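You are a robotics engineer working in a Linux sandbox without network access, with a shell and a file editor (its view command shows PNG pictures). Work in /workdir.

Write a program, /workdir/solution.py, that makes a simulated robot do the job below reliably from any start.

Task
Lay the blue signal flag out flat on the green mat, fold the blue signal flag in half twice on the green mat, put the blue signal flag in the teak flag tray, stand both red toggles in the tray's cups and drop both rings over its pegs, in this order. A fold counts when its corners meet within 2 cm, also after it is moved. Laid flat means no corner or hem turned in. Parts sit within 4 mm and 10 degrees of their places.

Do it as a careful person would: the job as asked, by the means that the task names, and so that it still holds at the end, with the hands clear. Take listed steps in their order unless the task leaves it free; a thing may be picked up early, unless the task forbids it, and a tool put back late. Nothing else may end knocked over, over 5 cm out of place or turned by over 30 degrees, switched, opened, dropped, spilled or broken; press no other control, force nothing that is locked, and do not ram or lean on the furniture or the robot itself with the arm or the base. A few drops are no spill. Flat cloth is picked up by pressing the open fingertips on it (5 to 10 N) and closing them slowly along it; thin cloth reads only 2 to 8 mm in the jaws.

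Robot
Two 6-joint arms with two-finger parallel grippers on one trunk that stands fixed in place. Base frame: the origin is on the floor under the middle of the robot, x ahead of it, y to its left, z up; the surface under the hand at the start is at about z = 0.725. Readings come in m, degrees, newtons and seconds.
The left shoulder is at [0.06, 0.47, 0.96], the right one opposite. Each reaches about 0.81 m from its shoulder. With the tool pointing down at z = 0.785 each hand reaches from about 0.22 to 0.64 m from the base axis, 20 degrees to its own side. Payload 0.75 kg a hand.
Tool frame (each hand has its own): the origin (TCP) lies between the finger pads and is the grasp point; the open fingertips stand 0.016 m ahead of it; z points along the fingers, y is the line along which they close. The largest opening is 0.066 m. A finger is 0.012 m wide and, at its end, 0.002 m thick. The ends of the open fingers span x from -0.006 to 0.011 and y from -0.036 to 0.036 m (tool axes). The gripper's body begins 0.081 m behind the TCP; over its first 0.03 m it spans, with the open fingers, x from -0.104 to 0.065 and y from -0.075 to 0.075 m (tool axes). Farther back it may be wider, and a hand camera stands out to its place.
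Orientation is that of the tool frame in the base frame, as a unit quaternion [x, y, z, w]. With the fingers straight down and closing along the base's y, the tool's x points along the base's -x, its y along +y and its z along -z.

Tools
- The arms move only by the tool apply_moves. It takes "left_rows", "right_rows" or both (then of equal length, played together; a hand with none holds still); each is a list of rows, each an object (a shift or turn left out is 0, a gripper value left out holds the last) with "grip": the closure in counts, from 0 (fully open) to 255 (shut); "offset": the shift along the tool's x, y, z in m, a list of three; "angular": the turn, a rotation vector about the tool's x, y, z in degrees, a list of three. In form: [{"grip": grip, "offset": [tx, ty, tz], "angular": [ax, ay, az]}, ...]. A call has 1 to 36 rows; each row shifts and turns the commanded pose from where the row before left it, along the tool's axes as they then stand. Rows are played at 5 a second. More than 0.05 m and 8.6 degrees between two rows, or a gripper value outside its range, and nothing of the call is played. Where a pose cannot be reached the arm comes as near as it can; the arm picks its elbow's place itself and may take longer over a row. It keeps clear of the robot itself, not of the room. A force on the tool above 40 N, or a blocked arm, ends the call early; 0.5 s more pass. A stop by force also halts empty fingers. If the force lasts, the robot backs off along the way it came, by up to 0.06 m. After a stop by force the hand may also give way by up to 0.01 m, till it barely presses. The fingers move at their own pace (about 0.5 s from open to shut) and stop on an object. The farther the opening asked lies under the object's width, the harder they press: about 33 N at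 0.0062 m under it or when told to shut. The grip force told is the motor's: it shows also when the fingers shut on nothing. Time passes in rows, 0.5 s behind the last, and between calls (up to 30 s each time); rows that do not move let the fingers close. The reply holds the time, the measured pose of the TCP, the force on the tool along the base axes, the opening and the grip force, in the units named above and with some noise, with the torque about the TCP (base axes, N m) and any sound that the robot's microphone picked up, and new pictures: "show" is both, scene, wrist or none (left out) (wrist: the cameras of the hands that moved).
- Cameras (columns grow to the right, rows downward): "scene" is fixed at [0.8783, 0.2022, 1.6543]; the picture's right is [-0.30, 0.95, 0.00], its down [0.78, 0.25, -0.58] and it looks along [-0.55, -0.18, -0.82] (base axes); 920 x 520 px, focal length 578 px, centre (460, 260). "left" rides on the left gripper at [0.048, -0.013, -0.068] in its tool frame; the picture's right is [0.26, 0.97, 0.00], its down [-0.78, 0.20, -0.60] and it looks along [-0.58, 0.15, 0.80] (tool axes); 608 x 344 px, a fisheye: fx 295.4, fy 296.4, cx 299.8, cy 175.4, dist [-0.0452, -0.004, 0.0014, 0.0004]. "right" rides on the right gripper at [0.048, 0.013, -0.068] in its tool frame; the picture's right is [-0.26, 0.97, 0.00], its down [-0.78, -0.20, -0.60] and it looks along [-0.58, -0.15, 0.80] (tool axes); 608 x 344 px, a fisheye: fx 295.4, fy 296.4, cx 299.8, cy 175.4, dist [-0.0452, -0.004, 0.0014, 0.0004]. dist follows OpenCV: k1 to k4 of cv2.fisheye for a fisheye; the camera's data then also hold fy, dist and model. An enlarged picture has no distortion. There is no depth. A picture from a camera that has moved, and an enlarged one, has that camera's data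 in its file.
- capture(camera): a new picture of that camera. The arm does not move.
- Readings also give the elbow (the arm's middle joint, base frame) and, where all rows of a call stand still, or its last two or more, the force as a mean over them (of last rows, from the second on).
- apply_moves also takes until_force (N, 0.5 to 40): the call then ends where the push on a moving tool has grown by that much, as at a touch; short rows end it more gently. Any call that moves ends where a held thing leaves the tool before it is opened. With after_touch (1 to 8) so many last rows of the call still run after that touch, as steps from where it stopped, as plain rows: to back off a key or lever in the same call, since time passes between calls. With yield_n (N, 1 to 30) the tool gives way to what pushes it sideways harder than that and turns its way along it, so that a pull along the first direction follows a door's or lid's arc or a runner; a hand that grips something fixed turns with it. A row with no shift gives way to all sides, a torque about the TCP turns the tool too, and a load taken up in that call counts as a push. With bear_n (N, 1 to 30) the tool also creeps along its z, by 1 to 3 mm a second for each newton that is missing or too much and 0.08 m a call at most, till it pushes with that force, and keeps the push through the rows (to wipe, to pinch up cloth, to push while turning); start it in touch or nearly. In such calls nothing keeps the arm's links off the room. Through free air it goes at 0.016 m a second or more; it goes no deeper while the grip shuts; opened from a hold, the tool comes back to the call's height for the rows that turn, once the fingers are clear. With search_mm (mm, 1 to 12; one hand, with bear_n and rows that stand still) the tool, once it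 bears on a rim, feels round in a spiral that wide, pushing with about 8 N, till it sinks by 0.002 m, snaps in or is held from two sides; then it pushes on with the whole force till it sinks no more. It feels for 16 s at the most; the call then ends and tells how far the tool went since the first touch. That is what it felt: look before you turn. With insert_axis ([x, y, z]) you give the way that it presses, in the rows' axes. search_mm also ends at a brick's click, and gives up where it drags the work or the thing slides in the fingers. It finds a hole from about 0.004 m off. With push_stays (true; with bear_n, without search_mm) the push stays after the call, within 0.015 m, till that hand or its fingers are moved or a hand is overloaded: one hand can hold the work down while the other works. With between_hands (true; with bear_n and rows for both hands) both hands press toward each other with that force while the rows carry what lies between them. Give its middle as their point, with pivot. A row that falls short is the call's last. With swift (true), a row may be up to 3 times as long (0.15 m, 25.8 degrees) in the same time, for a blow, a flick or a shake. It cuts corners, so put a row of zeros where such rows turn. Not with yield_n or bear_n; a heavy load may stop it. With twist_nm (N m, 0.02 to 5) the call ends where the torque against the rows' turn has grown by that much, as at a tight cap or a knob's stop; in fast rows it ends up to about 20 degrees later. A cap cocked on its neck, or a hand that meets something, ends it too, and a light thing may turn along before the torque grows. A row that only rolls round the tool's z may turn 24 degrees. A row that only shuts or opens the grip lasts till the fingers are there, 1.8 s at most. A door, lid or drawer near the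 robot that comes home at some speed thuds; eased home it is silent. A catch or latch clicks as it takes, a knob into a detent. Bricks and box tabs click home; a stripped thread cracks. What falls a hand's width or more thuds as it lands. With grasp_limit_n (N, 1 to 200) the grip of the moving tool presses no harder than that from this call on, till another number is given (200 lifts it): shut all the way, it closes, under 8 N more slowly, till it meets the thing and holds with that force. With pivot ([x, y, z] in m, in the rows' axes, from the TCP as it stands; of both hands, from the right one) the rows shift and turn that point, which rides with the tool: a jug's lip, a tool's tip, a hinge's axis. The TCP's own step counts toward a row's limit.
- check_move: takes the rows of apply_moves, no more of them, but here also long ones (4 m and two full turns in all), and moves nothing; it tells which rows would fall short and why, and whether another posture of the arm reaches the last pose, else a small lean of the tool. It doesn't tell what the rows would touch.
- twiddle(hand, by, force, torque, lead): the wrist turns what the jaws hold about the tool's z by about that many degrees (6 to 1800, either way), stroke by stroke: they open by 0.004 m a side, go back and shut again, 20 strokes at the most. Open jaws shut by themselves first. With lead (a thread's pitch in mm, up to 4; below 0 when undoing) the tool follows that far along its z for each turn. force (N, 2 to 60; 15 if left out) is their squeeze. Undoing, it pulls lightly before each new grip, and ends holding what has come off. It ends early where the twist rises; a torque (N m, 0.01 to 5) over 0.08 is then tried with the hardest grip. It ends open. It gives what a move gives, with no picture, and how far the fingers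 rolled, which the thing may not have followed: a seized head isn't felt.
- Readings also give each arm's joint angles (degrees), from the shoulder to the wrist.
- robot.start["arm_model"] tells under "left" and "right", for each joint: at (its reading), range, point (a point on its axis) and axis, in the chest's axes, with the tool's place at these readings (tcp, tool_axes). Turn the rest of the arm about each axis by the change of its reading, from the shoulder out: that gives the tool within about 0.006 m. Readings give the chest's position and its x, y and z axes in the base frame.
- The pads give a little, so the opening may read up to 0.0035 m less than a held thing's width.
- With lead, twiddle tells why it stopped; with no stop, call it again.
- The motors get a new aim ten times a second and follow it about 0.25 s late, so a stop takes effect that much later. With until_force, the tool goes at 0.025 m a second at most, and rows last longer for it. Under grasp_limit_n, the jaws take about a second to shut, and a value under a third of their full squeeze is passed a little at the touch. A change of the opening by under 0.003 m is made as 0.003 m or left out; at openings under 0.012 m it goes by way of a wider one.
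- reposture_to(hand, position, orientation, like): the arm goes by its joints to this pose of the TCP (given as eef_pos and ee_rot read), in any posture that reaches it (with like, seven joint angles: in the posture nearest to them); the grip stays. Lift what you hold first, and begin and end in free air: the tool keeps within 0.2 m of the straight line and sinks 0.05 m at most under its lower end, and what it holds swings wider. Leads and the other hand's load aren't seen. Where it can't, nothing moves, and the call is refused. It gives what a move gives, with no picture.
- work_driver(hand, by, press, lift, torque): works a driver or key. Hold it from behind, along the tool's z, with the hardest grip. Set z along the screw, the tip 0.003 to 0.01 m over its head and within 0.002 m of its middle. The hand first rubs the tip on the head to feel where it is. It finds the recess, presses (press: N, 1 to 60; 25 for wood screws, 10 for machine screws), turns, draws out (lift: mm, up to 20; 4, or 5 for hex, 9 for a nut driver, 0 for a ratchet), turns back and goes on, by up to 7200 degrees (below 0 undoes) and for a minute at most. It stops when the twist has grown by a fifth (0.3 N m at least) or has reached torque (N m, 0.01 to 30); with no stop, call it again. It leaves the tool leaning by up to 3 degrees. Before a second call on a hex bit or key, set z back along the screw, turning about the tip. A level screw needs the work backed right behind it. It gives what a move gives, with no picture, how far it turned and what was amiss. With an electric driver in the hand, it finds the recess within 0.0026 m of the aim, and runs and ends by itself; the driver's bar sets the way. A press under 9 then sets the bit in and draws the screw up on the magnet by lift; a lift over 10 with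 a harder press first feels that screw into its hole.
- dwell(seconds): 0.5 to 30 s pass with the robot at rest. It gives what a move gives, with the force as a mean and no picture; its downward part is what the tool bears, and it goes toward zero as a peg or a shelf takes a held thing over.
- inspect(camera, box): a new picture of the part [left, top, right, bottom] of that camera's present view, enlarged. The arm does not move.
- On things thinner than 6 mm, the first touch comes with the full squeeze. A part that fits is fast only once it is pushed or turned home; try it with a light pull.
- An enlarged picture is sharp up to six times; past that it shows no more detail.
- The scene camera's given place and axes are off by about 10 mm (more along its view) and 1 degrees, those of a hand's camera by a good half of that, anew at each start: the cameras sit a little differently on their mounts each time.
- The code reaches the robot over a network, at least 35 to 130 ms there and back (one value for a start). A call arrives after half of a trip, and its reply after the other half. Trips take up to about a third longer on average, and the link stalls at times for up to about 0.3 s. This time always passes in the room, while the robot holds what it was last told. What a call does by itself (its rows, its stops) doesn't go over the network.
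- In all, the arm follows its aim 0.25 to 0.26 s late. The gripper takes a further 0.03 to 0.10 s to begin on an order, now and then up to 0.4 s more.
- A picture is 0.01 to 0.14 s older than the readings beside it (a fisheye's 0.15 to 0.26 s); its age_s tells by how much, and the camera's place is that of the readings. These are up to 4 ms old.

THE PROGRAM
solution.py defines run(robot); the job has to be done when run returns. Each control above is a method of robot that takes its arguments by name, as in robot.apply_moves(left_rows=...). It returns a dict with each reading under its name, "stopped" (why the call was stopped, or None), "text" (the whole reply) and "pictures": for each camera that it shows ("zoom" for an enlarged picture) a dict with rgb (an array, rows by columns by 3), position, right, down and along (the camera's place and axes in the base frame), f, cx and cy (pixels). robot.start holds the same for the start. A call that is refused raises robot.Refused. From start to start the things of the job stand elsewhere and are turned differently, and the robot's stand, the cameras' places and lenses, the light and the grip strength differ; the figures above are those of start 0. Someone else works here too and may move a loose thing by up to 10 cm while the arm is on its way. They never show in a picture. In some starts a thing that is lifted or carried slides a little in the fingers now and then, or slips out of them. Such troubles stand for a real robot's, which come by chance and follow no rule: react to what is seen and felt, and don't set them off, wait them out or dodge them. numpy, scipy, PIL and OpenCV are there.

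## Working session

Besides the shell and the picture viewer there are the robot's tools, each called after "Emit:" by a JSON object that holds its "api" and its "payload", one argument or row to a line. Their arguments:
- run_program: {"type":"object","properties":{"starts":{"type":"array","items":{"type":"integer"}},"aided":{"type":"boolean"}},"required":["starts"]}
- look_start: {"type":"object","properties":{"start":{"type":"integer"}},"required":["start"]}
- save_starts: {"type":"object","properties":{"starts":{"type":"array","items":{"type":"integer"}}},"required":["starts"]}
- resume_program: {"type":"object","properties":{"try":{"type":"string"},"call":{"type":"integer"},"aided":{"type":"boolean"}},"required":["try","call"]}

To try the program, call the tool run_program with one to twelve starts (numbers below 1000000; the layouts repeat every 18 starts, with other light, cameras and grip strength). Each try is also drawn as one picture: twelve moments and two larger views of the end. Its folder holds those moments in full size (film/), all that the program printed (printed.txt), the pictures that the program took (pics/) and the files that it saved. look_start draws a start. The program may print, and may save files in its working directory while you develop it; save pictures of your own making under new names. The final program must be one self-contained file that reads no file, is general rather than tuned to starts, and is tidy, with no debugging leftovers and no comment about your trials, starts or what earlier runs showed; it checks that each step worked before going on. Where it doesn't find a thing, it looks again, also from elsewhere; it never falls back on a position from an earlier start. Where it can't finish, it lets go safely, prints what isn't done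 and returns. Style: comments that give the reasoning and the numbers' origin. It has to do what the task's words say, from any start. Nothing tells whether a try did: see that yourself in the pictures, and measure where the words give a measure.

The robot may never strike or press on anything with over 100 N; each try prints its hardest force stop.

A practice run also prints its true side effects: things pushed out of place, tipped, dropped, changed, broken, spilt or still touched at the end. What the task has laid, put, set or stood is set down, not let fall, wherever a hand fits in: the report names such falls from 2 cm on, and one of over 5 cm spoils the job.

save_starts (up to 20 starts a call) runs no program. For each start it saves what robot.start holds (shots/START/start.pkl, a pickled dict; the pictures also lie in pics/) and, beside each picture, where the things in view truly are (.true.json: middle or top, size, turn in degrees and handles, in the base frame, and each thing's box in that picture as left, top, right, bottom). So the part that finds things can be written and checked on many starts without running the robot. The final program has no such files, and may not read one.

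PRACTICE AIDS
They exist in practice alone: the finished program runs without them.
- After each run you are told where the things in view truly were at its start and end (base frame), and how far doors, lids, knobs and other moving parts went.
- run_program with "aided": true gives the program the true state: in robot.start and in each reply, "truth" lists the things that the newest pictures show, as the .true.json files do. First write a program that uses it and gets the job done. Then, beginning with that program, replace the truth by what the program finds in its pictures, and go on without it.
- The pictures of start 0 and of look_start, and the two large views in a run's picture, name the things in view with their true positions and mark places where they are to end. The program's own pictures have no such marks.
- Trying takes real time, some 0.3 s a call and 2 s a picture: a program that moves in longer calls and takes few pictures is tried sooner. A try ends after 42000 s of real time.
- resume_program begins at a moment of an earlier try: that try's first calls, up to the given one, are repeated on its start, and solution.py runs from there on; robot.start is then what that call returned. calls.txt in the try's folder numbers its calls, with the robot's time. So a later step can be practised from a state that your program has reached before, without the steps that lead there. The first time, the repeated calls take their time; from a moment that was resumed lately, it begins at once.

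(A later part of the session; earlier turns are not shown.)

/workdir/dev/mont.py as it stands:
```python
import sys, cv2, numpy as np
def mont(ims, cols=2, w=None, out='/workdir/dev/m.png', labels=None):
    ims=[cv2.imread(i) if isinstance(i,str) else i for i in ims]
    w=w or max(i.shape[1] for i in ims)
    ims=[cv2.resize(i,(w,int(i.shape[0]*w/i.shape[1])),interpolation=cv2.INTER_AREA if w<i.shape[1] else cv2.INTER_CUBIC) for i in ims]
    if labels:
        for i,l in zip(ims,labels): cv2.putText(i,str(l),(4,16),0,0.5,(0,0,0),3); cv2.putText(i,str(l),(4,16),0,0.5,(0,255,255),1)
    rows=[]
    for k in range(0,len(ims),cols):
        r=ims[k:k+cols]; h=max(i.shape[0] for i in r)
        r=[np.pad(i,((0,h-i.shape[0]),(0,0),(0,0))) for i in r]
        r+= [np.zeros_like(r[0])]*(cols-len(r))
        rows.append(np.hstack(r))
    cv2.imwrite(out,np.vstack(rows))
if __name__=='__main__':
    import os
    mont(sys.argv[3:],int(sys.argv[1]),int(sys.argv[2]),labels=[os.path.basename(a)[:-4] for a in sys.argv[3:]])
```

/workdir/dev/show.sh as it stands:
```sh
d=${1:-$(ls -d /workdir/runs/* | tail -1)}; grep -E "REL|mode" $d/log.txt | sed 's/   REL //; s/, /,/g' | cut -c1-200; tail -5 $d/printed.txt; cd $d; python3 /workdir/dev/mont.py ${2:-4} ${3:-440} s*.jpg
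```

```bash
cd /workdir; grep -n -i "hang" dev/x*.py | grep -vi "change" | cut -c1-200; sed -n 1,54p dev/x11.py | cut -c1-220; R=runs/029_start220; Q=runs/029_start228; python3 dev/mont.py 3 500 $R/s03_sidesl.jpg $R/s05_sidesl.jpg $R/s06_sidesr.jpg $Q/s04_sidesr.jpg $Q/s05_sidesl.jpg $Q/s06_sidesr.jpg $Q/s11_sidesl.jpg $Q/s12_sidesr.jpg $R/s12_sidesr.jpg
```

```text
dev/x10.py:3:    P=bar.path([S(0,l+0.03)]); check(P,'start'); rig.move(P,0.12,rest=3); rel(rig,'hang',off)
dev/x11.py:22:    rig.move(bar.path([(p,l+0.06)]),0.12,rest=1); rel1(rig,'hang',off,R,-u); wrist(rig,R,'hang'); close_up(rig,'hang',p+UP*0.1,0.15)
dev/x11.py:28:        P=bar.path([((X,my),h0+0.01,sw,10),S(0,h0)]); check(P,'start'); rig.move(P,0.15,rest=3); rel1(rig,'hang',off,R,-Y)
dev/x14.py:23:    Q=bar.path([(bar.middle,0.05),((bar.middle+e)/2,Lf*0.6,sw/2),(e,Lf+0.025,sw)]); check(Q,'up'); rig.move(Q,0.15,rest=4); pr('hang'); shot(rig,tag+'hang')
dev/x7.py:23:    rig.move(bar.path([up]),0.15,rest=2); rel(rig,'hang',w,off,bar)
dev/x8.py:8:        rig.move(bar.path([S(0,l+0.03)]),0.12,rest=1); rel(rig,'hang',w,off,bar)
dev/x8.py:12:        rig.move(bar.path([S(0.11 if pre else 0,l+0.03)]),0.12,rest=2); rel(rig,'hang',w,off,bar)
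dev/xcommon.py:96:    P=bar.path([S(0,l+0.03)]); check(P,'start'); rig.move(P,0.12,rest=3); rel(rig,'hang',off)
def run2(robot):
    rig=Rig(robot); L,R=rig.arms
    mat=load_cal(rig,f'/workdir/runs/010_start{START}/cal.pkl'); rig.scene_view=View(robot.start['pictures']['scene'],rig.scene)
    off=mat.place[:2]-thing(robot.start,'green mat')[0]['top'][:2]; my=mat.place[1]
    lip,ins,lean,F,first=[('sweep',15,20,10,'f'),('sweep',15,30,10,'c'),('sweep',15,-20,10,'f'),('sweep',30,20,10,'f'),('sweep',30,-20,16,'c'),('sweep',55,20,10,'c'),
       ('sweep',15,20,18,'f'),('high',15,-20,10,'c'),('high',30,30,6,'f'),('none',10,30,16,'c'),('high',45,-20,10,'f'),('sweep',45,30,16,'f')][V%12]
    log('mode',lip,ins,lean,F,first)
    flatten(rig,mat,off); fold1(rig,mat,off,lip)
    rig.move({L:frame(attitude(-90,20),[0.38,my+0.3,0.88]),R:shifted(R.pose,[0.04,-0.1,0.1])},0.22,jaws={L:0.04,R:JAW}); shot(rig,'fold1')
    C=corners(rig,off,2)
    if FAKE: C[:,0]=0.452
    mL=(C[0]+C[3])/2; mR=(C[1]+C[2])/2; u=unit(mL-mR); a0=np.cross(u,UP); hem=(mL+mR)/2
    hem=hem+a0*max(0,0)
    p=hem-a0*ins/1000; T=tips_at(p,attitude(bearing(a0)+(180 if lean<0 else 0),lean)); G={R:T}
    if lean<0: rig.move({R:shifted(tips_at(p,attitude(135,0)),[0,-0.08,0.1])},0.22)
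    P={R:[shifted(T,UP*0.06),T]}; check(P,'pinch2'); rig.move({R:P[R][0]},0.22)
    press(rig,G,F,clear=0.008); rel1(rig,'pressed',off,R,-u)
    stroke(rig,[R],SHUTTING[:4],F); close_up(rig,'half',p,0.06)
    stroke(rig,[R],SHUTTING[4:],F); rel1(rig,'shut',off,R,-u); close_up(rig,'shut',p,0.06); wrist(rig,R,'shut2')
    l=0.157; D=0.24; Y=np.array([0,1.,0]); sw=wrapped(-90-bearing(-u))
    bar=Bar(G,-u); rig.move(bar.path([(p,0.04)]),0.08); close_up(rig,'up',p+UP*0.03,0.08)
    rig.move(bar.path([(p,l+0.06)]),0.12,rest=1); rel1(rig,'hang',off,R,-u); wrist(rig,R,'hang'); close_up(rig,'hang',p+UP*0.1,0.15)
    t=thing(robot.start,'teak flag tray inside'); t=t[0]['top'][:2] if t else (0.408,-0.359); tc=at(np.array(t)+off,0.731); ty=24; A=heading(ty); Lf=heading(ty+90)
    X=0.42-ins/1000; ye=my-0.125; ty0=ty; ty=ty if lean>0 else 0; tl=1 if lean>0 else 0
    def fling(k):
        h0=l+0.03+(0.015 if ins<35 else 0)
        def S(s,h): return ((X,ye+D-s),h,sw,28-16*s/D)
        P=bar.path([((X,my),h0+0.01,sw,10),S(0,h0)]); check(P,'start'); rig.move(P,0.15,rest=3); rel1(rig,'hang',off,R,-Y)
        st=[[(0.10,l-0.005),(0.19,0.06),(0.22,0.03),(D,0.016)],[(0.10,l+0.005),(D-0.012,0.07),(D-0.005,0.03),(D,0.016)]][k]
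        P=bar.path([S(*x) for x in st]); check(P,'fling'); swift(rig,P); rig.hold([R],1); rel1(rig,f'FLING{k}',off,R,-Y)
    def comb():
        rim=tc+0.122*Lf+A*(0.06-ins/1000); 
        P=bar.path([(rim-0.07*Lf,l+0.07,sw+ty,0),(rim-0.07*Lf,l+0.05,sw+ty,-10),(rim+0.0*Lf,0.15,sw+ty,-20),(rim+0.07*heading(100),0.08,sw+10,-25),((rim[0],rim[1]+0.15),0.04,sw,-20),((rim[0],rim[1]+0.23),0.016,sw,0)])
        check(P,'comb'); rig.move({R:P[R][0]},0.2); rig.move({R:P[R][1:4]},0.1); close_up(rig,'comb',rim+UP*0.03,0.15); rig.move({R:P[R][4:]},0.1); rel1(rig,'COMB',off,R,Y)
        rig.move(bar.path([((rim[0],rim[1]+0.15),l+0.04,sw,0)]),0.15)
    def smoothe():
        q=tips_of(R.pose); C=corners(rig,off,2).mean(0); C[0]-=0.022
        if FAKE: C=q+[0,0.15,0]
        for dy in np.arange(0.06,0.13,0.005):
            s=at((X-0.03+ins/1000,q[1]+dy),TABLE); T=tips_at(s,attitude(-90,30))
            if min(hand_gap(shifted(T,UP*z),R.pose) for z in (0,0.02))>0.01: break
        log('gap ',dy,hand_gap(T,R.pose)); check({L:[T]},'sq')
        rig.move({L:shifted(T,[0,0.05,0.07])},0.2,jaws={L:0.03}); rig.move({L:[shifted(T,UP*0.02),shifted(T,UP*0.004)]},0.08,free=False); bear(rig,{L:3})
        drag(rig,{L:tips_at(at((s[0],q[1]+0.19),TABLE),T[:3,:3])},3,0.06); rig.move({L:[shifted(L.pose,UP*0.03),frame(attitude(-90,20),[0.38,my+0.3,0.88])]},0.2); rel1(rig,'SMOOTH',off,R,-Y)
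    if first=='c': comb()
    fling(V%2); close_up(rig,'laid',at((X-0.04,ye+0.08),TABLE),0.14); smoothe(); close_up(rig,'smooth',at((X-0.04,ye+0.08),TABLE),0.14)
    rig.move(bar.path([((X,ye+0.08),l+0.04,sw,0)]),0.15)
    if first=='f': comb()
    fling(1-V%2)
    held=R.pose; rig.hold([R],2,jaws={R:0.03}); rig.move({R:shifted(held,UP*0.06)},0.1); rel1(rig,'FREE',off,R,-Y); close_up(rig,'free',at((X-0.04,ye+0.08),TABLE),0.14)
    rig.move({R:shifted(held,-UP*0.008)},0.08,jaws={R:0.04},free=False); rig.hold([R],3,jaws={R:0}); rig.hold([R],1); rel1(rig,'again',off,R,-Y)
    rim=tc+0.122*Lf+A*(0.065-ins/1000); end=rim-0.205*Lf; dl=(-12 if lean==30 else 8 if lean<0 else 0)
    P=bar.path([((X,ye),0.03,sw,10),(rim+0.03*Lf,0.065,sw+ty-10,10*tl,dl),(rim-0.08*Lf,0.06,sw+ty,0,dl),(end,0.035,sw+ty,0,dl),(end,0.018,sw+ty,0,dl)]); check(P,'carry'); rig.move(P,0.08); rel1(rig,'in',off,R,-Lf)
    rig.hold([R],2,jaws={R:0.025}); rig.move({R:shifted(R.pose,UP*0.08)},0.08); rel1(rig,'TRAY',off,R,-Lf)
```

View /workdir/dev/m.png

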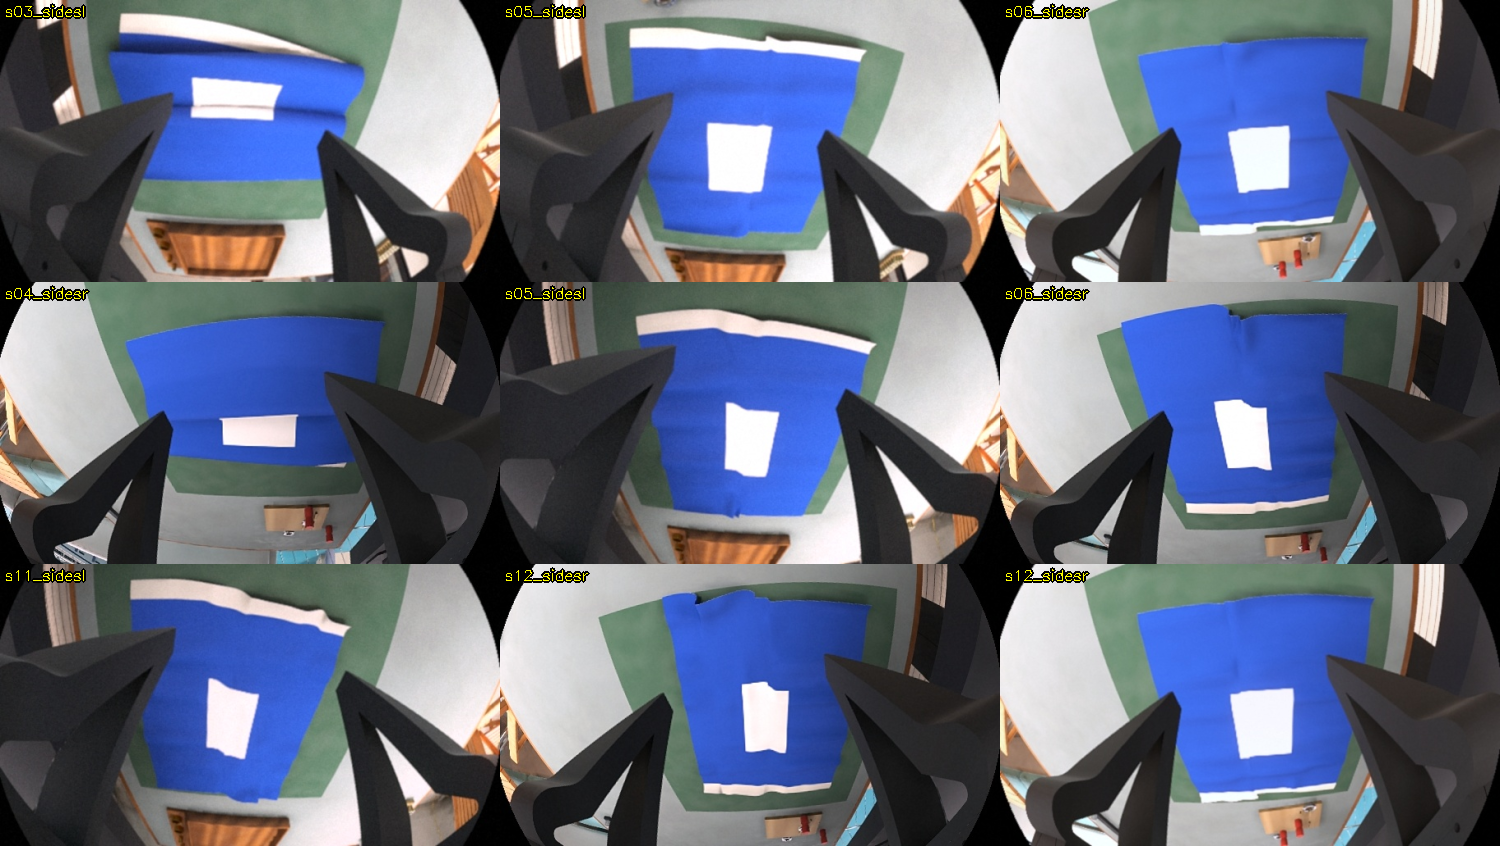

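```bash
cd /workdir; ls runs | sed 's/_start.*//' | uniq -c | tr '\n' ' '; echo; sed -n 68,116p dev/xcommon.py | cut -c1-240; for r in 011 012 013 014 015 016 017; do d=$(ls -d runs/${r}_* | head -1); echo $d $(grep -m1 mode $d/log.txt | cut -c1-100); done
```

```text
      1 002       4 003       6 004       1 005      12 006      12 007       3 008      12 009      12 010      12 011      12 012      12 013      12 014      12 015      12 016      12 017       1 018       1 019      12 020      12 021       1 022       1 023       1 024       1 025       1 026      12 027      12 029 
    let_up(rig,rig.arms); gaps(rig,'FLAT')
def rel(rig,tag,off):
    f=thing(rig.reply,'blue signal flag')
    if not f: return
    C=np.array(f[0]['own_corners'])+np.r_[off,0]; m=np.mean([tips_of(a.pose) for a in rig.arms],axis=0)
    a,b=[tips_of(a.pose) for a in rig.arms]; u=unit((a-b)*[1,1,0]); back=np.cross(u,UP)
    if back[0]<0: back=-back
    log(f"   REL {tag:10s} x{m[0]:.3f} h{(a[2]-TABLE)*1000:.0f},{(b[2]-TABLE)*1000:.0f} back",((C-m)@back*1000).round(),'across',((C-m)@u*1000).round(),'z',((C[:,2]-TABLE)*1000).round(),rig.reply['stopped'] or '')
def rel1(rig,tag,off,arm,way):
    f=thing(rig.reply,'blue signal flag')
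    if not f: return
    f=f[0]; C=np.array(f['own_corners'])+np.r_[off,0]; m=tips_of(arm.pose); D=np.linalg.norm(C[:,None]-C,axis=2)*1000; ac=np.cross(UP,way); ac=ac if ac[0]>0 else -ac
    log(f"   REL {tag:9s} h{(m[2]-TABLE)*1000:.0f} back",((C-m)@-way*1000).round(),'across',((C-m)@ac*1000).round(),'z',((C[:,2]-TABLE)*1000).round(),'MAX',D.max().round(),'open',f['lies_open'],'top',f['top_z'],'w',arm.width,(rig.reply['sto
def close_up(rig,tag,p,r):
    c=rig.scene_view.pixels(np.array(p)); h=r/np.linalg.norm(p-rig.scene_view.eye)*rig.scene_view.focal[0]
    v=rig.look(rig.scene,np.clip([c[0]-h*1.3,c[1]-h,c[0]+h*1.3,c[1]+h],0,[919,519,919,519])); keep(v,tag); VIEWS.append((tag,'scene',pack(v),thing(rig.reply,'blue signal flag')))
def swift(rig,P): return rig.run({a:a.line(p,[1]*len(p)) for a,p in P.items()},swift=True,free=False)
def fold1(rig,mat,off,lip='sweep',bias=-0.001,inset=0.016,ex=0.335,relay=None):
    L,R=rig.arms; my=mat.place[1]
    C=corners(rig,off,1); mL=(C[0]+C[3])/2; mR=(C[1]+C[2])/2; u=unit(mL-mR); way=np.cross(UP,u)
    G={L:tips_at(mL-inset*u-bias*way,attitude(bearing(-u),0)),R:tips_at(mR+inset*u-(bias+0.002)*way,attitude(bearing(u),0))}
    press(rig,G,10); pinch(rig,[L,R],10); C=corners(rig,off,1)
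    for a,e in ((L,(0,3)),(R,(1,2))): log('   PINCH 1',a.name[0],'w',a.width,'d',[round(abs((C[i]-tips_of(a.pose))@way)*1000) for i in e])
    G={L:shifted(G[L],u*0.0015),R:shifted(G[R],-u*0.0015)}
    bar=Bar(G,way); sw=wrapped(180-bearing(way)); l=0.117; w=np.array([-1,0]); D=0.235; e=np.array([ex,my])
    rig.move(bar.path([(bar.middle,0.04),(bar.middle,l+0.03)]),0.1)
    t,te,he=(25,42,0.03) if lip=='high' else (25,15,0.014)
    def S(s,h): return (e-w*(D-s),h,sw,t+(te-t)*s/D)
    P=bar.path([S(0,l+0.03)]); check(P,'start'); rig.move(P,0.12,rest=3); rel(rig,'hang',off)
    P=bar.path([S(*x) for x in [(0.09,l-0.005),(0.175,0.06),(0.21,0.04),(0.228,max(he,0.025)),(D,he)]]); check(P,'fling'); swift(rig,P); rel(rig,'L1',off)
    if relay:
        h,dr,tl=relay; back=0.10-np.sqrt(0.112**2-h**2)*0.85
        rig.move(bar.path([(e-w*back*0.45,h*0.65,sw,20),(e-w*back,h,sw,tl)]),0.1); rel(rig,'relift',off)
        rig.move(bar.path([(e-w*(back-dr),h,sw,tl),(e-w*(back*0.45-dr),h*0.62,sw,tl*0.8),(e+w*dr,0.012,sw,10)]),0.08); rel(rig,'L1b',off)
        e=e+w*(dr-0.035)
    if lip=='sweep':
        rig.move(bar.path([(e,0.02,sw,0)]),0.05,jaws={L:0.045,R:0.045},rest=1)
        rig.move(bar.path([(e+w*0.028,0.022,sw,0),(e+w*0.040,0.012,sw,0),(e+w*0.043,0.001,sw,0)]),0.05,free=False)
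        rig.run({a:[a.joints]*2 for a in rig.arms},push={a:-UP*4 for a in rig.arms}); gaps(rig,'pat')
        let_up(rig,rig.arms)
    elif lip=='near':
        rig.move(bar.path([(e+w*0.035,0.012,sw,8)]),0.08); rig.hold([L,R],1,jaws={L:0.02,R:0.02}); rig.move(bar.path([(e+w*0.045,0.025,sw,5),(e+w*0.045,0.08,sw,0)]),0.1)
    else: release(rig,[L,R],at(w,0)*0.5)
    gaps(rig,'FOLD1')
def rel2(rig,tag,off,arm):
    f=thing(rig.reply,'blue signal flag')
    if not f: return
    f=f[0]; C=np.array(f['own_corners'])+np.r_[off,0]-UP*TABLE; m=tips_of(arm.pose)-UP*TABLE; D=np.linalg.norm(C[:,None]-C,axis=2)*1000
    log(f"   REL {tag:8s} tip",(m*1000).round(),'x',(C[:,0]*1000).round(),'y',(C[:,1]*1000).round(),'z',(C[:,2]*1000).round(),'MAX',D.max().round(),'open',f['lies_open'],'top',f['top_z'],'w',arm.width,(rig.reply['stopped'] or '')[:50])
runs/011_start0 mode 1 G F1 cw 0
runs/012_start0
runs/013_start0 mode B 1 1 cw 0.122 0 fr
runs/014_start0 mode sweep 15 20 10 f
runs/015_start0 mode -10 35 35 1 open
runs/016_start0 mode 18 25 10 10 0.4 8 0
runs/017_start0 mode 32 20 0.1 air | 40 40 0.1 press
```

```bash
cd /workdir; for s in 0 18 36 54; do echo == $s; grep -E "mode|PINCH|REL|FOLD1" runs/014_start$s/log.txt | cut -c1-200 | sed 's/  */ /g; s/\. / /g; s/\.\]/]/g' | head -16; done
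```

```text
== 0
mode sweep 15 20 10 f
 PINCH 1 l w 0.0017 d [109, 108]
 PINCH 1 r w 0.0017 d [104, 119]
 REL hang x0.572 h153,152 back [-13 -10 21 23] across [ 184 -176 -186 174] z [55 50 43 52] 
 REL L1 x0.336 h18,13 back [ 90 88 105 101] across [ 187 -191 -187 190] z [3 0 0 9] 
 GAPS FOLD1 t 40.7 [[0.422, 0.201, 0.728], [0.411, -0.178, 0.725], [0.426, -0.172, 0.725], [0.425, 0.202, 0.736]] open 0.43 top 0.744 | 03 [3 1 8] 12 [15 6 0] 01 [ -11 -379 -3] max 380.
 REL pressed h4 back [ 187 -192 -186 188] across [13 6 21 16] z [ 3 0 0 11] MAX 380.0 open 0.43 top 0.744 w 0.0657 
 REL shut h4 back [ 148 -141 -133 148] across [32 50 63 35] z [ 2 0 0 11] MAX 289.0 open 0.35 top 0.756 w 0.0017 
 REL hang h218 back [ 12 -32 9 78] across [-41 -16 75 69] z [ 0 0 90 123] MAX 185.0 open 0.11 top 0.951 w 0.0017 
 REL hang h215 back [ 27 -27 8 110] across [-66 -25 63 -1] z [ 0 1 81 107] MAX 175.0 open 0.13 top 0.946 w 0.0017 
 REL FLING0 h20 back [213 167 103 103] across [-110 0 94 80] z [0 7 7 8] MAX 232.0 open 0.26 top 0.772 w 0.0017 
 REL SMOOTH h18 back [206 177 100 110] across [-121 -7 71 55] z [ 0 4 7 10] MAX 219.0 open 0.23 top 0.762 w 0.0017 
 REL COMB h15 back [158 169 114 137] across [-18 -4 62 24] z [1 0 0 0] MAX 91.0 open 0.18 top 0.761 w 0.0017 
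 REL hang h210 back [ 11 -19 -5 40] across [16 3 67 29] z [37 18 97 75] MAX 103.0 open 0.08 top 0.945 w 0.0017 
 REL FLING1 h16 back [161 164 107 124] across [ 7 11 62 40] z [23 6 20 23] MAX 78.0 open 0.17 top 0.763 w 0.0017 
 REL FREE h71 back [161 165 108 124] across [ 6 10 61 39] z [23 4 20 22] MAX 78.0 open 0.17 top 0.763 w 0.0298 
== 18
mode sweep 15 30 10 c
 PINCH 1 l w 0.0017 d [108, 113]
 PINCH 1 r w 0.0018 d [104, 119]
 REL hang x0.571 h152,151 back [ -8 -27 18 32] across [ 187 -174 -186 167] z [53 53 37 40] 
 REL L1 x0.337 h16,17 back [ 91 85 113 110] across [ 188 -191 -190 186] z [ 3 0 0 10] 
 GAPS FOLD1 t 45.4 [[0.423, 0.196, 0.727], [0.417, -0.183, 0.725], [0.444, -0.181, 0.725], [0.442, 0.191, 0.737]] open 0.47 top 0.745 | 03 [19 -5 10] 12 [27 2 0] 01 [ -6 -379 -2] max 3
 REL pressed h5 back [ 190 -189 -187 185] across [ 5 1 28 24] z [ 2 0 0 12] MAX 379.0 open 0.47 top 0.745 w 0.0657 
 REL shut h5 back [ 153 -146 -140 148] across [24 33 58 42] z [ 2 0 0 12] MAX 299.0 open 0.39 top 0.764 w 0.0018 
 REL hang h217 back [ 45 -32 11 32] across [54 -4 82 29] z [ 0 0 84 61] MAX 128.0 open 0.13 top 0.952 w 0.0017 
 REL COMB h13 back [122 216 125 146] across [42 27 74 4] z [ 7 18 0 0] MAX 104.0 open 0.24 top 0.781 w 0.0017 
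 REL hang h208 back [ 8 -82 -6 13] across [18 3 66 7] z [ 2 7 74 53] MAX 119.0 open 0.11 top 0.942 w 0.0017 
 REL FLING1 h18 back [172 122 101 138] across [ 9 6 67 6] z [ 5 5 0 25] MAX 92.0 open 0.2 top 0.778 w 0.0017 
 REL SMOOTH h14 back [221 171 114 148] across [-3 -5 86 7] z [6 1 1 8] MAX 139.0 open 0.23 top 0.762 w 0.0017 
 REL hang h203 back [-22 -6 -59 -6] across [ 18 -27 42 2] z [ 5 4 69 50] MAX 109.0 open 0.07 top 0.932 w 0.0017 
 REL FLING0 h18 back [218 172 132 150] across [-16 -30 59 -2] z [ 9 0 1 18] MAX 114.0 open 0.2 top 0.762 w 0.0017 
 REL FREE h77 back [220 174 132 152] across [-17 -31 59 -3] z [ 9 0 1 18] MAX 117.0 open 0.21 top 0.762 w 0.0297 
== 36
mode sweep 15 -20 10 f
 PINCH 1 l w 0.0017 d [113, 110]
 PINCH 1 r w 0.0017 d [110, 134]
 REL hang x0.571 h153,151 back [-15 -15 21 27] across [ 181 -179 -178 179] z [39 46 27 46] 
 REL L1 x0.337 h17,18 back [100 93 118 108] across [ 187 -192 -184 191] z [ 2 0 0 12] 
 GAPS FOLD1 t 40.4 [[0.431, 0.185, 0.728], [0.426, -0.194, 0.725], [0.451, -0.185, 0.725], [0.435, 0.189, 0.738]] open 0.45 top 0.739 | 03 [ 4 4 10] 12 [25 9 0] 01 [ -5 -379 -3] max 3
 REL pressed h2 back [ 185 -194 -185 189] across [13 3 28 16] z [ 3 0 0 13] MAX 383.0 open 0.45 top 0.739 w 0.0655 
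 REL shut h2 back [ 140 -125 -111 142] across [42 72 90 44] z [ 2 0 0 12] MAX 268.0 open 0.38 top 0.753 w 0.0035 
 REL hang h215 back [ -7 -12 37 -41] across [-36 -4 92 12] z [ 1 0 114 75] MAX 176.0 open 0.15 top 0.954 w 0.0017 
 REL hang h212 back [-11 -53 75 -24] across [-38 12 81 21] z [ 1 0 125 68] MAX 192.0 open 0.15 top 0.954 w 0.0017 
 REL FLING0 h16 back [218 164 88 134] across [-20 -2 108 -1] z [ 0 2 2 10] MAX 182.0 open 0.3 top 0.763 w 0.0017 
 REL SMOOTH h13 back [261 193 87 151] across [-0 3 99 -2] z [0 0 4 2] MAX 200.0 open 0.26 top 0.769 w 0.0017 
 REL COMB h12 back [ 82 180 108 139] across [ 55 -16 88 -2] z [ 0 0 0 22] MAX 126.0 open 0.19 top 0.771 w 0.0017 
 REL hang h208 back [ -6 -34 7 0] across [ 3 11 103 4] z [ 11 0 111 63] MAX 150.0 open 0.07 top 0.945 w 0.0017 
 REL FLING1 h17 back [170 199 62 131] across [ 17 13 107 33] z [24 1 3 7] MAX 166.0 open 0.21 top 0.78 w 0.0017 
 REL FREE h75 back [174 202 65 135] across [ 18 13 108 34] z [24 1 3 7] MAX 167.0 open 0.22 top 0.78 w 0.0296 
== 54
mode sweep 30 20 10 f
 PINCH 1 l w 0.0019 d [109, 111]
 PINCH 1 r w 0.0019 d [100, 117]
 REL hang x0.571 h151,152 back [-12 -11 24 30] across [ 180 -177 -190 173] z [43 47 48 47] 
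 REL L1 x0.338 h17,15 back [ 99 92 106 107] across [ 187 -192 -189 187] z [ 3 0 0 11] 
 GAPS FOLD1 t 41.1 [[0.431, 0.189, 0.727], [0.423, -0.19, 0.725], [0.435, -0.188, 0.725], [0.439, 0.187, 0.736]] open 0.45 top 0.74 | 03 [ 8 -2 9] 12 [12 2 0] 01 [ -8 -379 -2] max 379
 REL pressed h3 back [ 188 -191 -188 187] across [26 24 36 34] z [ 2 0 0 11] MAX 379.0 open 0.45 top 0.74 w 0.0659 
 REL shut h3 back [ 151 -137 -132 151] across [39 68 78 45] z [ 2 0 0 12] MAX 289.0 open 0.37 top 0.763 w 0.0022 
 REL hang h217 back [ 20 19 -15 30] across [49 64 84 62] z [69 80 95 82] MAX 55.0 open 0.09 top 0.965 w 0.0022 
 REL hang h211 back [24 25 2 44] across [61 69 91 67] z [70 73 89 81] MAX 49.0 open 0.09 top 0.958 w 0.0019 
 REL FLING1 h19 back [135 127 106 134] across [57 65 90 58] z [ 6 4 4 14] MAX 44.0 open 0.22 top 0.768 w 0.0022 
 REL SMOOTH h16 back [134 129 113 126] across [44 59 87 47] z [ 7 7 5 10] MAX 48.0 open 0.19 top 0.765 w 0.0022 
 REL COMB h13 back [129 136 120 130] across [43 62 88 41] z [0 1 0 0] MAX 48.0 open 0.19 top 0.758 w 0.0019 
 REL hang h209 back [13 17 3 20] across [41 47 82 45] z [69 62 81 77] MAX 44.0 open 0.07 top 0.956 w 0.0019 
 REL FLING0 h21 back [126 132 111 124] across [43 55 86 43] z [11 11 6 10] MAX 46.0 open 0.18 top 0.77 w 0.0019 
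 REL FREE h78 back [130 135 114 128] across [43 56 87 42] z [11 11 6 10] MAX 47.0 open 0.19 top 0.761 w 0.03 
```

```bash
cd /workdir; for r in 012 013 014; do echo == $r; grep -h -E "FOLD1" runs/${r}_start*/log.txt | cut -c1-130 | sed 's/  */ /g; s/\. / /g; s/\.\]/]/g' ; done
```

```text
== 012
== 013
 GAPS FOLD1 t 37.3 [[0.455, 0.2, 0.728], [0.435, -0.179, 0.725], [0.423, -0.177, 0.726], [0.442, 0.193, 0.741]] open 0.43 top 0.
 GAPS FOLD1 t 36.6 [[0.444, 0.182, 0.728], [0.434, -0.166, 0.725], [0.443, -0.193, 0.731], [0.432, 0.177, 0.738]] open 0.43 top 
 GAPS FOLD1 t 36.3 [[0.45, 0.193, 0.727], [0.445, -0.187, 0.725], [0.444, -0.18, 0.726], [0.443, 0.193, 0.738]] open 0.44 top 0.
 GAPS FOLD1 t 38.2 [[0.443, 0.184, 0.726], [0.444, -0.194, 0.725], [0.438, -0.181, 0.726], [0.432, 0.193, 0.735]] open 0.41 top 
 GAPS FOLD1 t 42.9 [[0.462, 0.192, 0.728], [0.454, -0.188, 0.725], [0.437, -0.185, 0.726], [0.44, 0.187, 0.736]] open 0.49 top 0
 GAPS FOLD1 t 41.1 [[0.452, 0.193, 0.727], [0.429, -0.17, 0.725], [0.438, -0.184, 0.725], [0.445, 0.192, 0.735]] open 0.44 top 0
 GAPS FOLD1 t 38.5 [[0.432, 0.193, 0.727], [0.422, -0.186, 0.725], [0.424, -0.18, 0.725], [0.42, 0.194, 0.74]] open 0.43 top 0.7
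 GAPS FOLD1 t 38.2 [[0.423, 0.19, 0.728], [0.433, -0.189, 0.725], [0.422, -0.186, 0.726], [0.412, 0.184, 0.74]] open 0.44 top 0.
 GAPS FOLD1 t 40.9 [[0.461, 0.195, 0.727], [0.457, -0.185, 0.725], [0.445, -0.18, 0.726], [0.445, 0.183, 0.735]] open 0.48 top 0
 GAPS FOLD1 t 35.0 [[0.439, 0.191, 0.727], [0.439, -0.188, 0.725], [0.445, -0.185, 0.725], [0.442, 0.189, 0.736]] open 0.42 top 
 GAPS FOLD1 t 34.6 [[0.425, 0.186, 0.728], [0.424, -0.193, 0.725], [0.418, -0.192, 0.726], [0.422, 0.178, 0.739]] open 0.43 top 
 GAPS FOLD1 t 40.3 [[0.435, 0.197, 0.727], [0.424, -0.183, 0.725], [0.408, -0.182, 0.725], [0.423, 0.189, 0.739]] open 0.44 top 
== 014
 GAPS FOLD1 t 40.7 [[0.422, 0.201, 0.728], [0.411, -0.178, 0.725], [0.426, -0.172, 0.725], [0.425, 0.202, 0.736]] open 0.43 top 
 GAPS FOLD1 t 41.0 [[0.418, 0.19, 0.727], [0.423, -0.188, 0.725], [0.435, -0.189, 0.725], [0.437, 0.184, 0.739]] open 0.44 top 0
 GAPS FOLD1 t 38.8 [[0.423, 0.192, 0.727], [0.412, -0.187, 0.725], [0.44, -0.182, 0.725], [0.436, 0.191, 0.738]] open 0.48 top 0
 GAPS FOLD1 t 35.1 [[0.417, 0.189, 0.727], [0.413, -0.19, 0.725], [0.425, -0.174, 0.725], [0.422, 0.195, 0.738]] open 0.42 top 0
 GAPS FOLD1 t 36.5 [[0.433, 0.187, 0.727], [0.432, -0.192, 0.725], [0.433, -0.191, 0.726], [0.43, 0.183, 0.737]] open 0.41 top 0
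 GAPS FOLD1 t 45.4 [[0.423, 0.196, 0.727], [0.417, -0.183, 0.725], [0.444, -0.181, 0.725], [0.442, 0.191, 0.737]] open 0.47 top 
 GAPS FOLD1 t 38.5 [[0.425, 0.184, 0.728], [0.424, -0.195, 0.725], [0.437, -0.188, 0.725], [0.426, 0.187, 0.736]] open 0.43 top 
 GAPS FOLD1 t 42.4 [[0.436, 0.183, 0.728], [0.415, -0.195, 0.725], [0.446, -0.19, 0.725], [0.449, 0.183, 0.742]] open 0.47 top 0
 GAPS FOLD1 t 40.4 [[0.431, 0.185, 0.728], [0.426, -0.194, 0.725], [0.451, -0.185, 0.725], [0.435, 0.189, 0.738]] open 0.45 top 
 GAPS FOLD1 t 41.1 [[0.431, 0.189, 0.727], [0.423, -0.19, 0.725], [0.435, -0.188, 0.725], [0.439, 0.187, 0.736]] open 0.45 top 0
 GAPS FOLD1 t 38.4 [[0.426, 0.195, 0.728], [0.438, -0.184, 0.725], [0.436, -0.183, 0.726], [0.413, 0.187, 0.744]] open 0.43 top 
 GAPS FOLD1 t 42.7 [[0.428, 0.196, 0.728], [0.418, -0.183, 0.725], [0.431, -0.18, 0.725], [0.434, 0.195, 0.737]] open 0.45 top 0
```

```bash
cd /workdir; sed -n 18,88p dev/x10.py | cut -c1-210; for s in 0 18 36 54 72 90; do echo == $s; grep -E "mode|PINCH 2|FOLD2" runs/013_start$s/log.txt | cut -c1-220 | sed 's/  */ /g; s/\. / /g; s/\.\]/]/g' | head -5; done
```

```text
            if a in todo and (a.width<0.001 or (abs(d[0]-d[1])>0.02 and stage==1)): bad.append(a)
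        if not bad or FAKE: return
        for a in bad: wrist(rig,a,'bad')
        todo=bad
        stroke(rig,todo,[[0.014,0.028,0.04,0.052,0.066]],F); let_up(rig,todo); C=corners(rig,off,stage); gaps(rig,'undone')
        for a in todo:
            if stage==1:
                m=np.mean([C[i].mean(0) for i in ends[a]],axis=0); G[a]=shifted(G[a],axis*((m-tips_of(G[a]))@axis))
def run2(robot):
    rig=Rig(robot); L,R=rig.arms
    mat=load_cal(rig,f'/workdir/runs/010_start{START}/cal.pkl'); rig.scene_view=View(robot.start['pictures']['scene'],rig.scene)
    off=mat.place[:2]-thing(robot.start,'green mat')[0]['top'][:2]; my=mat.place[1]
    geo,f,g,ccw,dn,vf,tr=[('B',1,1,0,.122,0,'fr'),('B',2,2,0,.108,1,'nr'),('B',3,2,0,.122,1,'fr'),('B',2,1,0,.108,0,'nr'),('A',1,2,0,.112,0,'fr'),('A',2,1,0,.112,1,'nr'),
                          ('B',1,2,1,.108,0,'nr'),('B',2,1,1,.122,1,'nr'),('B',3,1,1,.108,1,'nr'),('B',2,2,1,.122,0,'nr'),('A',3,1,1,.112,0,'nr'),('A',2,2,1,.112,1,'nr')][V%12]
    log('mode',geo,f,g,'ccw' if ccw else 'cw',dn,vf,tr)
    flatten(rig,mat,off)
    # fold 1
    C=corners(rig,off,1); mL=(C[0]+C[3])/2; mR=(C[1]+C[2])/2; u=unit(mL-mR); way=np.cross(UP,u)
    inset=0.02; bias=0.003
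    G={L:tips_at(mL-inset*u-bias*way,attitude(bearing(-u),0)),R:tips_at(mR+inset*u-bias*way,attitude(bearing(u),0))}
    grab(rig,G,10,off,{L:([0],[3]),R:([1],[2])},way,1)
    G={L:shifted(G[L],u*0.0015),R:shifted(G[R],-u*0.0015)}
    bar=Bar(G,way); sw=wrapped(180-bearing(way)); l=0.117; w=np.array([-1,0]); D=0.235
    ex,t,te=(0.345,40,32) if geo=='B' else (0.325,25,15); e=np.array([ex,my])
    rig.move(bar.path([(bar.middle,0.04),(bar.middle,l+0.03)]),0.1)
    st={1:[(0.09,l-0.005),(0.175,0.04),(0.21,0.018),(0.228,0.013),(D,0.012)],2:[(0.09,l-0.005),(0.175,0.06),(0.21,0.04),(0.228,0.025),(D,0.014)],3:[(0.11,l-0.01),(0.19,0.05),(0.22,0.028),(D,0.014)]}[f]
    lay(rig,bar,st,l,e,w,sw,D,off,'L1',t,te)
    release(rig,[L,R],at(w,0)*0.5); gaps(rig,'FOLD1'); log('plat',[platform_gap(a.pose) for a in rig.arms])
    rig.move({a:shifted(a.pose,[0.04,a.side*0.1,0.08]) for a in rig.arms},0.2); shot(rig,'fold1')
    # fold 2
    far,near=(L,R) if ccw else (R,L); sg=1 if ccw else -1
    C=corners(rig,off,2)
    if FAKE: C[:,0]=ex+0.105
    mL=(C[0]+C[3])/2; mR=(C[1]+C[2])/2; u=unit(mL-mR); a0=np.cross(u,UP); hem=(mL+mR)/2
    hem=hem+a0*(np.sort((C-hem)@a0)[1:3].mean())
    pf=hem-a0*0.018; pn=hem-a0*dn
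    lf=9 if geo=='B' else 2; ln=lf+24+(0.122-dn)*400
    G={far:tips_at(pf,attitude(bearing(a0),lf)),near:tips_at(pn,attitude(bearing(a0),ln))}
    check({a:[T] for a,T in G.items()},'pinch2')
    rig.move({far:shifted(G[far],UP*0.07+u*sg*0.1),near:shifted(G[near],UP*0.07-u*sg*0.1)},0.2,jaws={L:JAW,R:JAW})
    rig.move(lifted(G,0.06),0.15)
    grab(rig,G,10,off,{a:([0,3],[1,2]) for a in G},u,2,vf,0.012)
    for a in rig.arms: wrist(rig,a,'shut2')
    bar=Bar(G,u*sg); sw=wrapped(180-8*sg-bearing(u*sg)); w=heading(180-8*sg)[:2]; l=0.145; e=np.array([0.31,0.045*sg]); m=bar.middle[:2]; mm=np.array([0.37,0.04*sg])
    st=[(m,0.04),(mm,l+0.02)]+[(mm+(0.02*k,-0.002*k*sg),l+0.03,sw*k/4,5*k,0) for k in range(1,5)]
    P=bar.path(st); check(P,'f2')
    rig.move(P,0.1); gaps(rig,'swung'); log(rig.reply['stopped'])
    st={1:[(0.10,l-0.005),(D-0.012,0.052),(D-0.005,0.025),(D,0.014)],2:[(0.10,l-0.005),(0.19,0.06),(0.22,0.03),(D,0.014)]}[g]
    lay(rig,bar,st,l,e,w,sw,D,off,'L2',27,0)
    release(rig,[L,R],at(w,0)*0.5); gaps(rig,'FOLD2')
    mid=at(e-0.055*w,TABLE)
    rig.move({L:[shifted(L.pose,[0.03,0.1,0.08]),park(L)],R:[shifted(R.pose,[0.03,-0.1,0.08]),viewpoint(R,mid,0.27,50,0)]},0.22,jaws={L:JAW,R:JAW},rest=1); v=wrist(rig,R,'fold2')
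    if FAKE: Q=mid+np.array([[-.09,-.07,0],[.09,-.07,0],[.09,.07,0],[-.09,.07,0]])
    else:
        p=Plan(v,mid,np.array([0.15,0.14]),TABLE+0.004); rgb=smooth(p.rgb); m=is_blue(rgb)|((rgb.min(2)>120)&(np.abs(apply(inverse(mat.pose),p.points)[...,:2])<MAT/2-0.004).all(2))
        m=blobs(opened(m,2))[0]; Q=cv2.boxPoints(cv2.minAreaRect(p.points[m][:,:2].astype(np.float32))); log('quarter',Q.tolist())
        Q=np.c_[Q,np.full(4,TABLE)]
    def corner(sx,sy): return Q[np.argmax(Q[:,0]*sx+Q[:,1]*sy)]
    nr,nl,fr,fl=corner(-1,-1),corner(-1,1),corner(1,-1),corner(1,1)
    t=thing(robot.start,'teak flag tray inside'); t=t[0]['top'][:2] if t else (0.408,-0.359); tc=at(np.array(t)+off,0.731); ty=24
    A=heading(ty); Lf=heading(ty+90)
    def go(stations,R0,pull0,speed=0.07):
        P=[tips_at(p,turn(UP*np.radians(wrapped(b-pull0)))@R0) for p,b in stations]; check({R:P},'carry'); rig.move({R:P},speed)
    c,opp,n1,n2=(nr,fl,fr,nl) if tr=='nr' else (fr,nl,nr,fl)
    b=unit(unit(n1-c)+unit(n2-c)); T=tips_at(c+b*0.03,attitude(bearing(b),0)); check({R:[T]},'wedge'); rig.move({R:shifted(T,UP*0.08)},0.2)
    press(rig,{R:T},5,clear=0.02,within=0.003); pinch(rig,[R],5); gaps(rig,'shut3'); wrist(rig,R,'shut3')
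    diag=unit(0.18*A+0.14*Lf) if tr=='nr' else unit(0.14*A+0.18*Lf); end=tc-0.082*A-0.085*Lf; p0=tips_of(T); pull0=bearing(c-opp); pe=bearing(-diag)
    go([(p0+UP*0.02,pull0),(at(tc+0.06*A+0.16*Lf,0.785),ty-100),(at(tc+0.065*A+0.05*Lf,0.785),ty-100)],T[:3,:3],pull0); gaps(rig,'mid'); shot(rig,'mid',(0.42,-0.15))
    go([(at(end+0.12*diag,0.77),pe),(end+UP*0.008,pe)],T[:3,:3],pull0)
    gaps(rig,'in'); rig.hold([R],1,jaws={R:0.025}); rig.move({R:shifted(R.pose,UP*0.08)},0.08)
    rig.move({R:viewpoint(R,tc,0.28,ty,-10)},0.22,jaws={R:JAW},rest=2); gaps(rig,'TRAY'); wrist(rig,R,'tray')
== 0
mode B 1 1 cw 0.122 0 fr
 PINCH 2 0 r w 0.003 d [155 146]
 PINCH 2 0 l w 0.0 d [155 146]
 PINCH 2 1 r w 0.003 d [155 145]
 PINCH 2 1 l w 0.0 d [153 147]
== 18
mode B 2 2 cw 0.108 1 nr
 PINCH 2 0 r w 0.002 d [140 145]
 PINCH 2 0 l w 0.0036 d [139 146]
 GAPS FOLD2 t 81.5 [[0.457, -0.098, 0.731], [0.455, -0.083, 0.737], [0.448, -0.112, 0.727], [0.455, -0.087, 0.743]] open 0.19 top 0.755 | 03 [-2 11 12] 12 [ -7 -29 -10] 01 [-2 15 6] max 31.0
== 36
mode B 3 2 cw 0.122 1 fr
 PINCH 2 0 r w 0.002 d [142 131]
 PINCH 2 0 l w 0.0064 d [137 136]
 GAPS FOLD2 t 80.2 [[0.46, -0.115, 0.731], [0.458, -0.115, 0.73], [0.445, -0.12, 0.725], [0.458, -0.085, 0.74]] open 0.21 top 0.76 | 03 [-2 30 9] 12 [-13 -5 -5] 01 [-2 0 -1] max 40.0
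== 54
mode B 2 1 cw 0.108 0 nr
 PINCH 2 0 r w 0.0019 d [140 158]
 PINCH 2 0 l w 0.0041 d [149 148]
 GAPS FOLD2 t 69.7 [[0.448, -0.122, 0.729], [0.458, -0.068, 0.731], [0.39, -0.092, 0.725], [0.446, -0.122, 0.736]] open 0.21 top 0.759 | 03 [-2 0 7] 12 [-68 -24 -6] 01 [10 54 2] max 72.0
== 72
mode A 1 2 cw 0.112 0 fr
 PINCH 2 0 r w 0.0015 d [148 151]
 PINCH 2 0 l w 0.0015 d [146 153]
 GAPS FOLD2 t 64.7 [[0.504, -0.02, 0.73], [0.473, 0.009, 0.728], [0.461, -0.084, 0.727], [0.468, -0.091, 0.737]] open 0.23 top 0.756 | 03 [-36 -71 7] 12 [-12 -93 -1] 01 [-31 29 -2] max 101.0
== 90
mode A 2 1 cw 0.112 1 nr
 PINCH 2 0 r w 0.0016 d [159 154]
 PINCH 2 0 l w 0.0 d [155 158]
 PINCH 2 1 r w 0.0016 d [160 153]
 PINCH 2 1 l w 0.0 d [157 156]
```

```bash
cd /workdir; for s in 216 217 218 219 220 221 222 223 224 228 230 232; do echo == $s $(grep -m1 mode runs/027_start$s/log.txt | sed "s/[{}',:]//g" | cut -c5-90); grep -E "^S (1shut|1laid|1free|micro|FOLD1|2shut|2free|FOLD2|TRAY)|TROUBLE" runs/027_start$s/log.txt | sed 's/ open.*//; s/  */ /g' | cut -c1-150; done
```

```text
== 216 short 0.018 height 0.015 dip 0.0003 fast False pull 0.002 lead 0.011 carry 0.055 tilt
S 1shut t82 l[553,199,-1]w1.8 r[556,-149,-1]w2.4 C [[291,204,0],[295,-163,16],[556,-168,4],[552,208,1]] d03 261 d12 261 MAX 457
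S 1laid t90 l[308,201,17]w1.8 r[317,-147,16]w1.8 C [[286,213,0],[297,-166,5],[315,-165,18],[308,212,16]] d03 27 d12 22 MAX 380
S 1free t93 l[276,204,50]w11.5 r[285,-152,52]w11.9 C [[286,213,0],[297,-166,2],[303,-161,3],[302,209,5]] d03 17 d12 8 MAX 379
S FOLD1 t94 C [[286,213,0],[297,-166,2],[303,-161,3],[302,209,5]] d03 17 d12 8 MAX 379
S 2shut t114 r[345,-137,9]w1.4 C [[287,212,0],[310,-160,0],[311,-154,1],[303,207,5]] d03 17 d12 6 MAX 373
S 2free t131 r[335,33,54]w12.6 C [[299,33,0],[292,-133,3],[293,21,15],[314,28,4]] d03 16 d12 154 MAX 166
S FOLD2 t133 C [[299,33,0],[292,-133,3],[293,21,15],[314,28,4]] d03 16 d12 154 MAX 166
S TRAY t157 r[346,-387,181]w66.1 C [[344,-289,6],[375,-430,10],[343,-291,18],[361,-288,9]] d03 17 d12 143 MAX 144
== 217 short 0.014 height 0.015 dip 0.0003 fast True pull 0.002 lead 0.011 carry 0.055 tilt2
S 1shut t72 l[562,164,0]w1.7 r[567,-183,0]w3.4 C [[293,179,0],[293,-196,11],[570,-199,0],[562,171,2]] d03 269 d12 277 MAX 469
TROUBLE the flag slipped from a hand during the first fold
== 218 short 0.018 height 0.02 dip 0.0003 fast False pull 0.002 lead 0.011 carry 0.055 tilt2
S 1shut t65 l[543,231,1]w1.5 r[549,-118,2]w0.0 C [[288,251,0],[278,-124,9],[549,-134,0],[543,241,0]] d03 255 d12 271 MAX 465
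S 1shut t82 l[543,231,1]w1.5 r[535,-106,2]w1.8 C [[288,240,0],[299,-135,11],[531,-129,1],[543,241,0]] d03 255 d12 232 MAX 448
S 1laid t90 l[299,229,20]w1.5 r[281,-109,21]w1.8 C [[283,234,0],[279,-142,11],[278,-131,22],[302,242,20]] d03 29 d12 16 MAX 385
S 1free t94 l[269,227,53]w12.5 r[251,-113,51]w11.8 C [[282,233,0],[279,-145,6],[276,-134,9],[288,235,17]] d03 18 d12 12 MAX 380
TROUBLE the corners of the first fold are not where they were laid
== 219 short 0.018 height 0.02 dip 0.0003 fast True pull 0.002 lead 0.011 carry 0.055 tilt2
TROUBLE the flag does not lie flat
== 220 short 0.014 height 0.015 dip 0.0003 fast False pull 0.002 lead 0.011 carry 0.09 tilt2
S 1shut t68 l[547,152,2]w1.5 r[556,-192,2]w2.2 C [[281,164,0],[286,-211,12],[559,-210,3],[547,160,1]] d03 266 d12 273 MAX 466
S 1laid t77 l[282,148,15]w1.5 r[298,-196,15]w1.8 C [[264,161,0],[284,-214,5],[299,-214,17],[283,158,15]] d03 24 d12 19 MAX 377
S 1free t80 l[255,147,52]w11.5 r[269,-199,55]w11.8 C [[264,161,0],[284,-215,1],[293,-213,3],[279,156,5]] d03 17 d12 9 MAX 377
S micro t96 r[300,-196,34]w18.7 C [[265,162,0],[292,-213,3],[288,-214,6],[280,156,5]] d03 17 d12 5 MAX 377
S micro t118 l[295,152,31]w30.0 r[298,-194,34]w21.7 C [[261,162,0],[292,-208,1],[288,-212,5],[270,156,7]] d03 13 d12 7 MAX 375
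S FOLD1 t119 C [[261,162,0],[292,-208,1],[288,-212,5],[270,156,7]] d03 13 d12 7 MAX 375
TROUBLE a place is out of reach
== 221 short 0.018 height 0.015 dip 0.0003 fast True pull 0.002 lead 0.011 carry 0.09 tilt2
S 1shut t74 l[550,153,1]w1.9 r[556,-193,1]w1.7 C [[282,164,0],[289,-211,14],[556,-209,2],[549,162,1]] d03 267 d12 267 MAX 463
S 1laid t83 l[290,154,15]w1.9 r[301,-194,15]w1.3 C [[252,165,0],[268,-210,10],[300,-210,19],[290,162,15]] d03 41 d12 33 MAX 379
S 1free t86 l[260,155,51]w11.8 r[272,-197,53]w12.4 C [[252,165,0],[268,-212,6],[293,-208,3],[289,161,3]] d03 37 d12 25 MAX 377
S micro t107 l[273,151,31]w19.9 r[290,-198,33]w19.9 C [[258,166,1],[277,-209,0],[282,-208,2],[276,161,6]] d03 19 d12 5 MAX 375
S FOLD1 t108 C [[258,166,1],[277,-209,0],[282,-208,2],[276,161,6]] d03 19 d12 5 MAX 375
S 2shut t135 r[316,-177,6]w2.9 C [[265,163,1],[277,-200,0],[279,-207,1],[282,156,6]] d03 19 d12 7 MAX 370
S 2free t154 r[316,20,50]w11.8 C [[291,16,0],[243,-130,0],[266,-1,23],[303,3,3]] d03 18 d12 133 MAX 154
S FOLD2 t156 C [[291,16,0],[243,-130,0],[266,-1,23],[303,3,3]] d03 18 d12 133 MAX 154
TROUBLE the folded flag does not come up
== 222 short 0.018 height 0.02 dip 0.0003 fast False pull 0.002 lead 0.011 carry 0.09 tilt2
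TROUBLE the flag does not lie flat
== 223 short 0.014 height 0.02 dip 0.0003 fast True pull 0.002 lead 0.011 carry 0.09 tilt2 2
TROUBLE a place is out of reach
== 224 short 0.018 height 0.015 dip 0.0003 fast False pull 0.002 lead 0.011 carry 0.13 tilt2
S 1shut t69 l[556,156,0]w1.5 r[564,-191,3]w0.0 C [[298,175,0],[291,-200,11],[565,-207,0],[557,152,18]] d03 261 d12 274 MAX 466
S 1shut t88 l[556,156,0]w1.5 r[545,-179,3]w1.8 C [[298,162,0],[309,-208,17],[542,-203,2],[557,152,18]] d03 260 d12 234 MAX 439
S 1laid t96 l[313,158,12]w1.5 r[290,-179,16]w1.8 C [[300,168,0],[283,-211,2],[289,-201,16],[312,157,29]] d03 33 d12 18 MAX 379
S 1free t100 l[283,157,54]w12.5 r[261,-179,51]w11.8 C [[299,165,0],[282,-212,5],[277,-202,7],[285,154,0]] d03 18 d12 11 MAX 377
TROUBLE the corners of the first fold are not where they were laid
== 228 short 0.018 height 0.015 dip 0.0003 fast False pull 0.002 lead 0.011 carry 0.055 tilt
TROUBLE the tray is not to be found
== 230 short 0.018 height 0.02 dip 0.0003 fast False pull 0.002 lead 0.011 carry 0.055 tilt2
TROUBLE a place is out of reach
== 232 short 0.014 height 0.015 dip 0.0003 fast False pull 0.002 lead 0.011 carry 0.09 tilt2
TROUBLE the flag does not lie flat
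TROUBLE the tray is not to be found
```

```bash
cd /workdir; R=runs/029_start224; Q=runs/029_start219; ls $Q | grep -E "ruck|2before|2in|2shut" | tr '\n' ' '; python3 dev/mont.py 4 400 $R/s29* $R/s30* $R/s31* $R/s33* $(ls $Q/s*ruckr.jpg | tail -1) $(ls $Q/s*ruckfreer.jpg | tail -1) $Q/s*2beforer.jpg $Q/s*2shutr.jpg $R/s38* $R/s40* $Q/s*2laidr.jpg $Q/s*2seezr.jpg
```

```text
s07_ruckr.jpg s08_ruckfreer.jpg s27_ruckr.jpg s28_ruckfreer.jpg s29_2beforer.jpg s30_2inr.jpg s31_2shutr.jpg 
```

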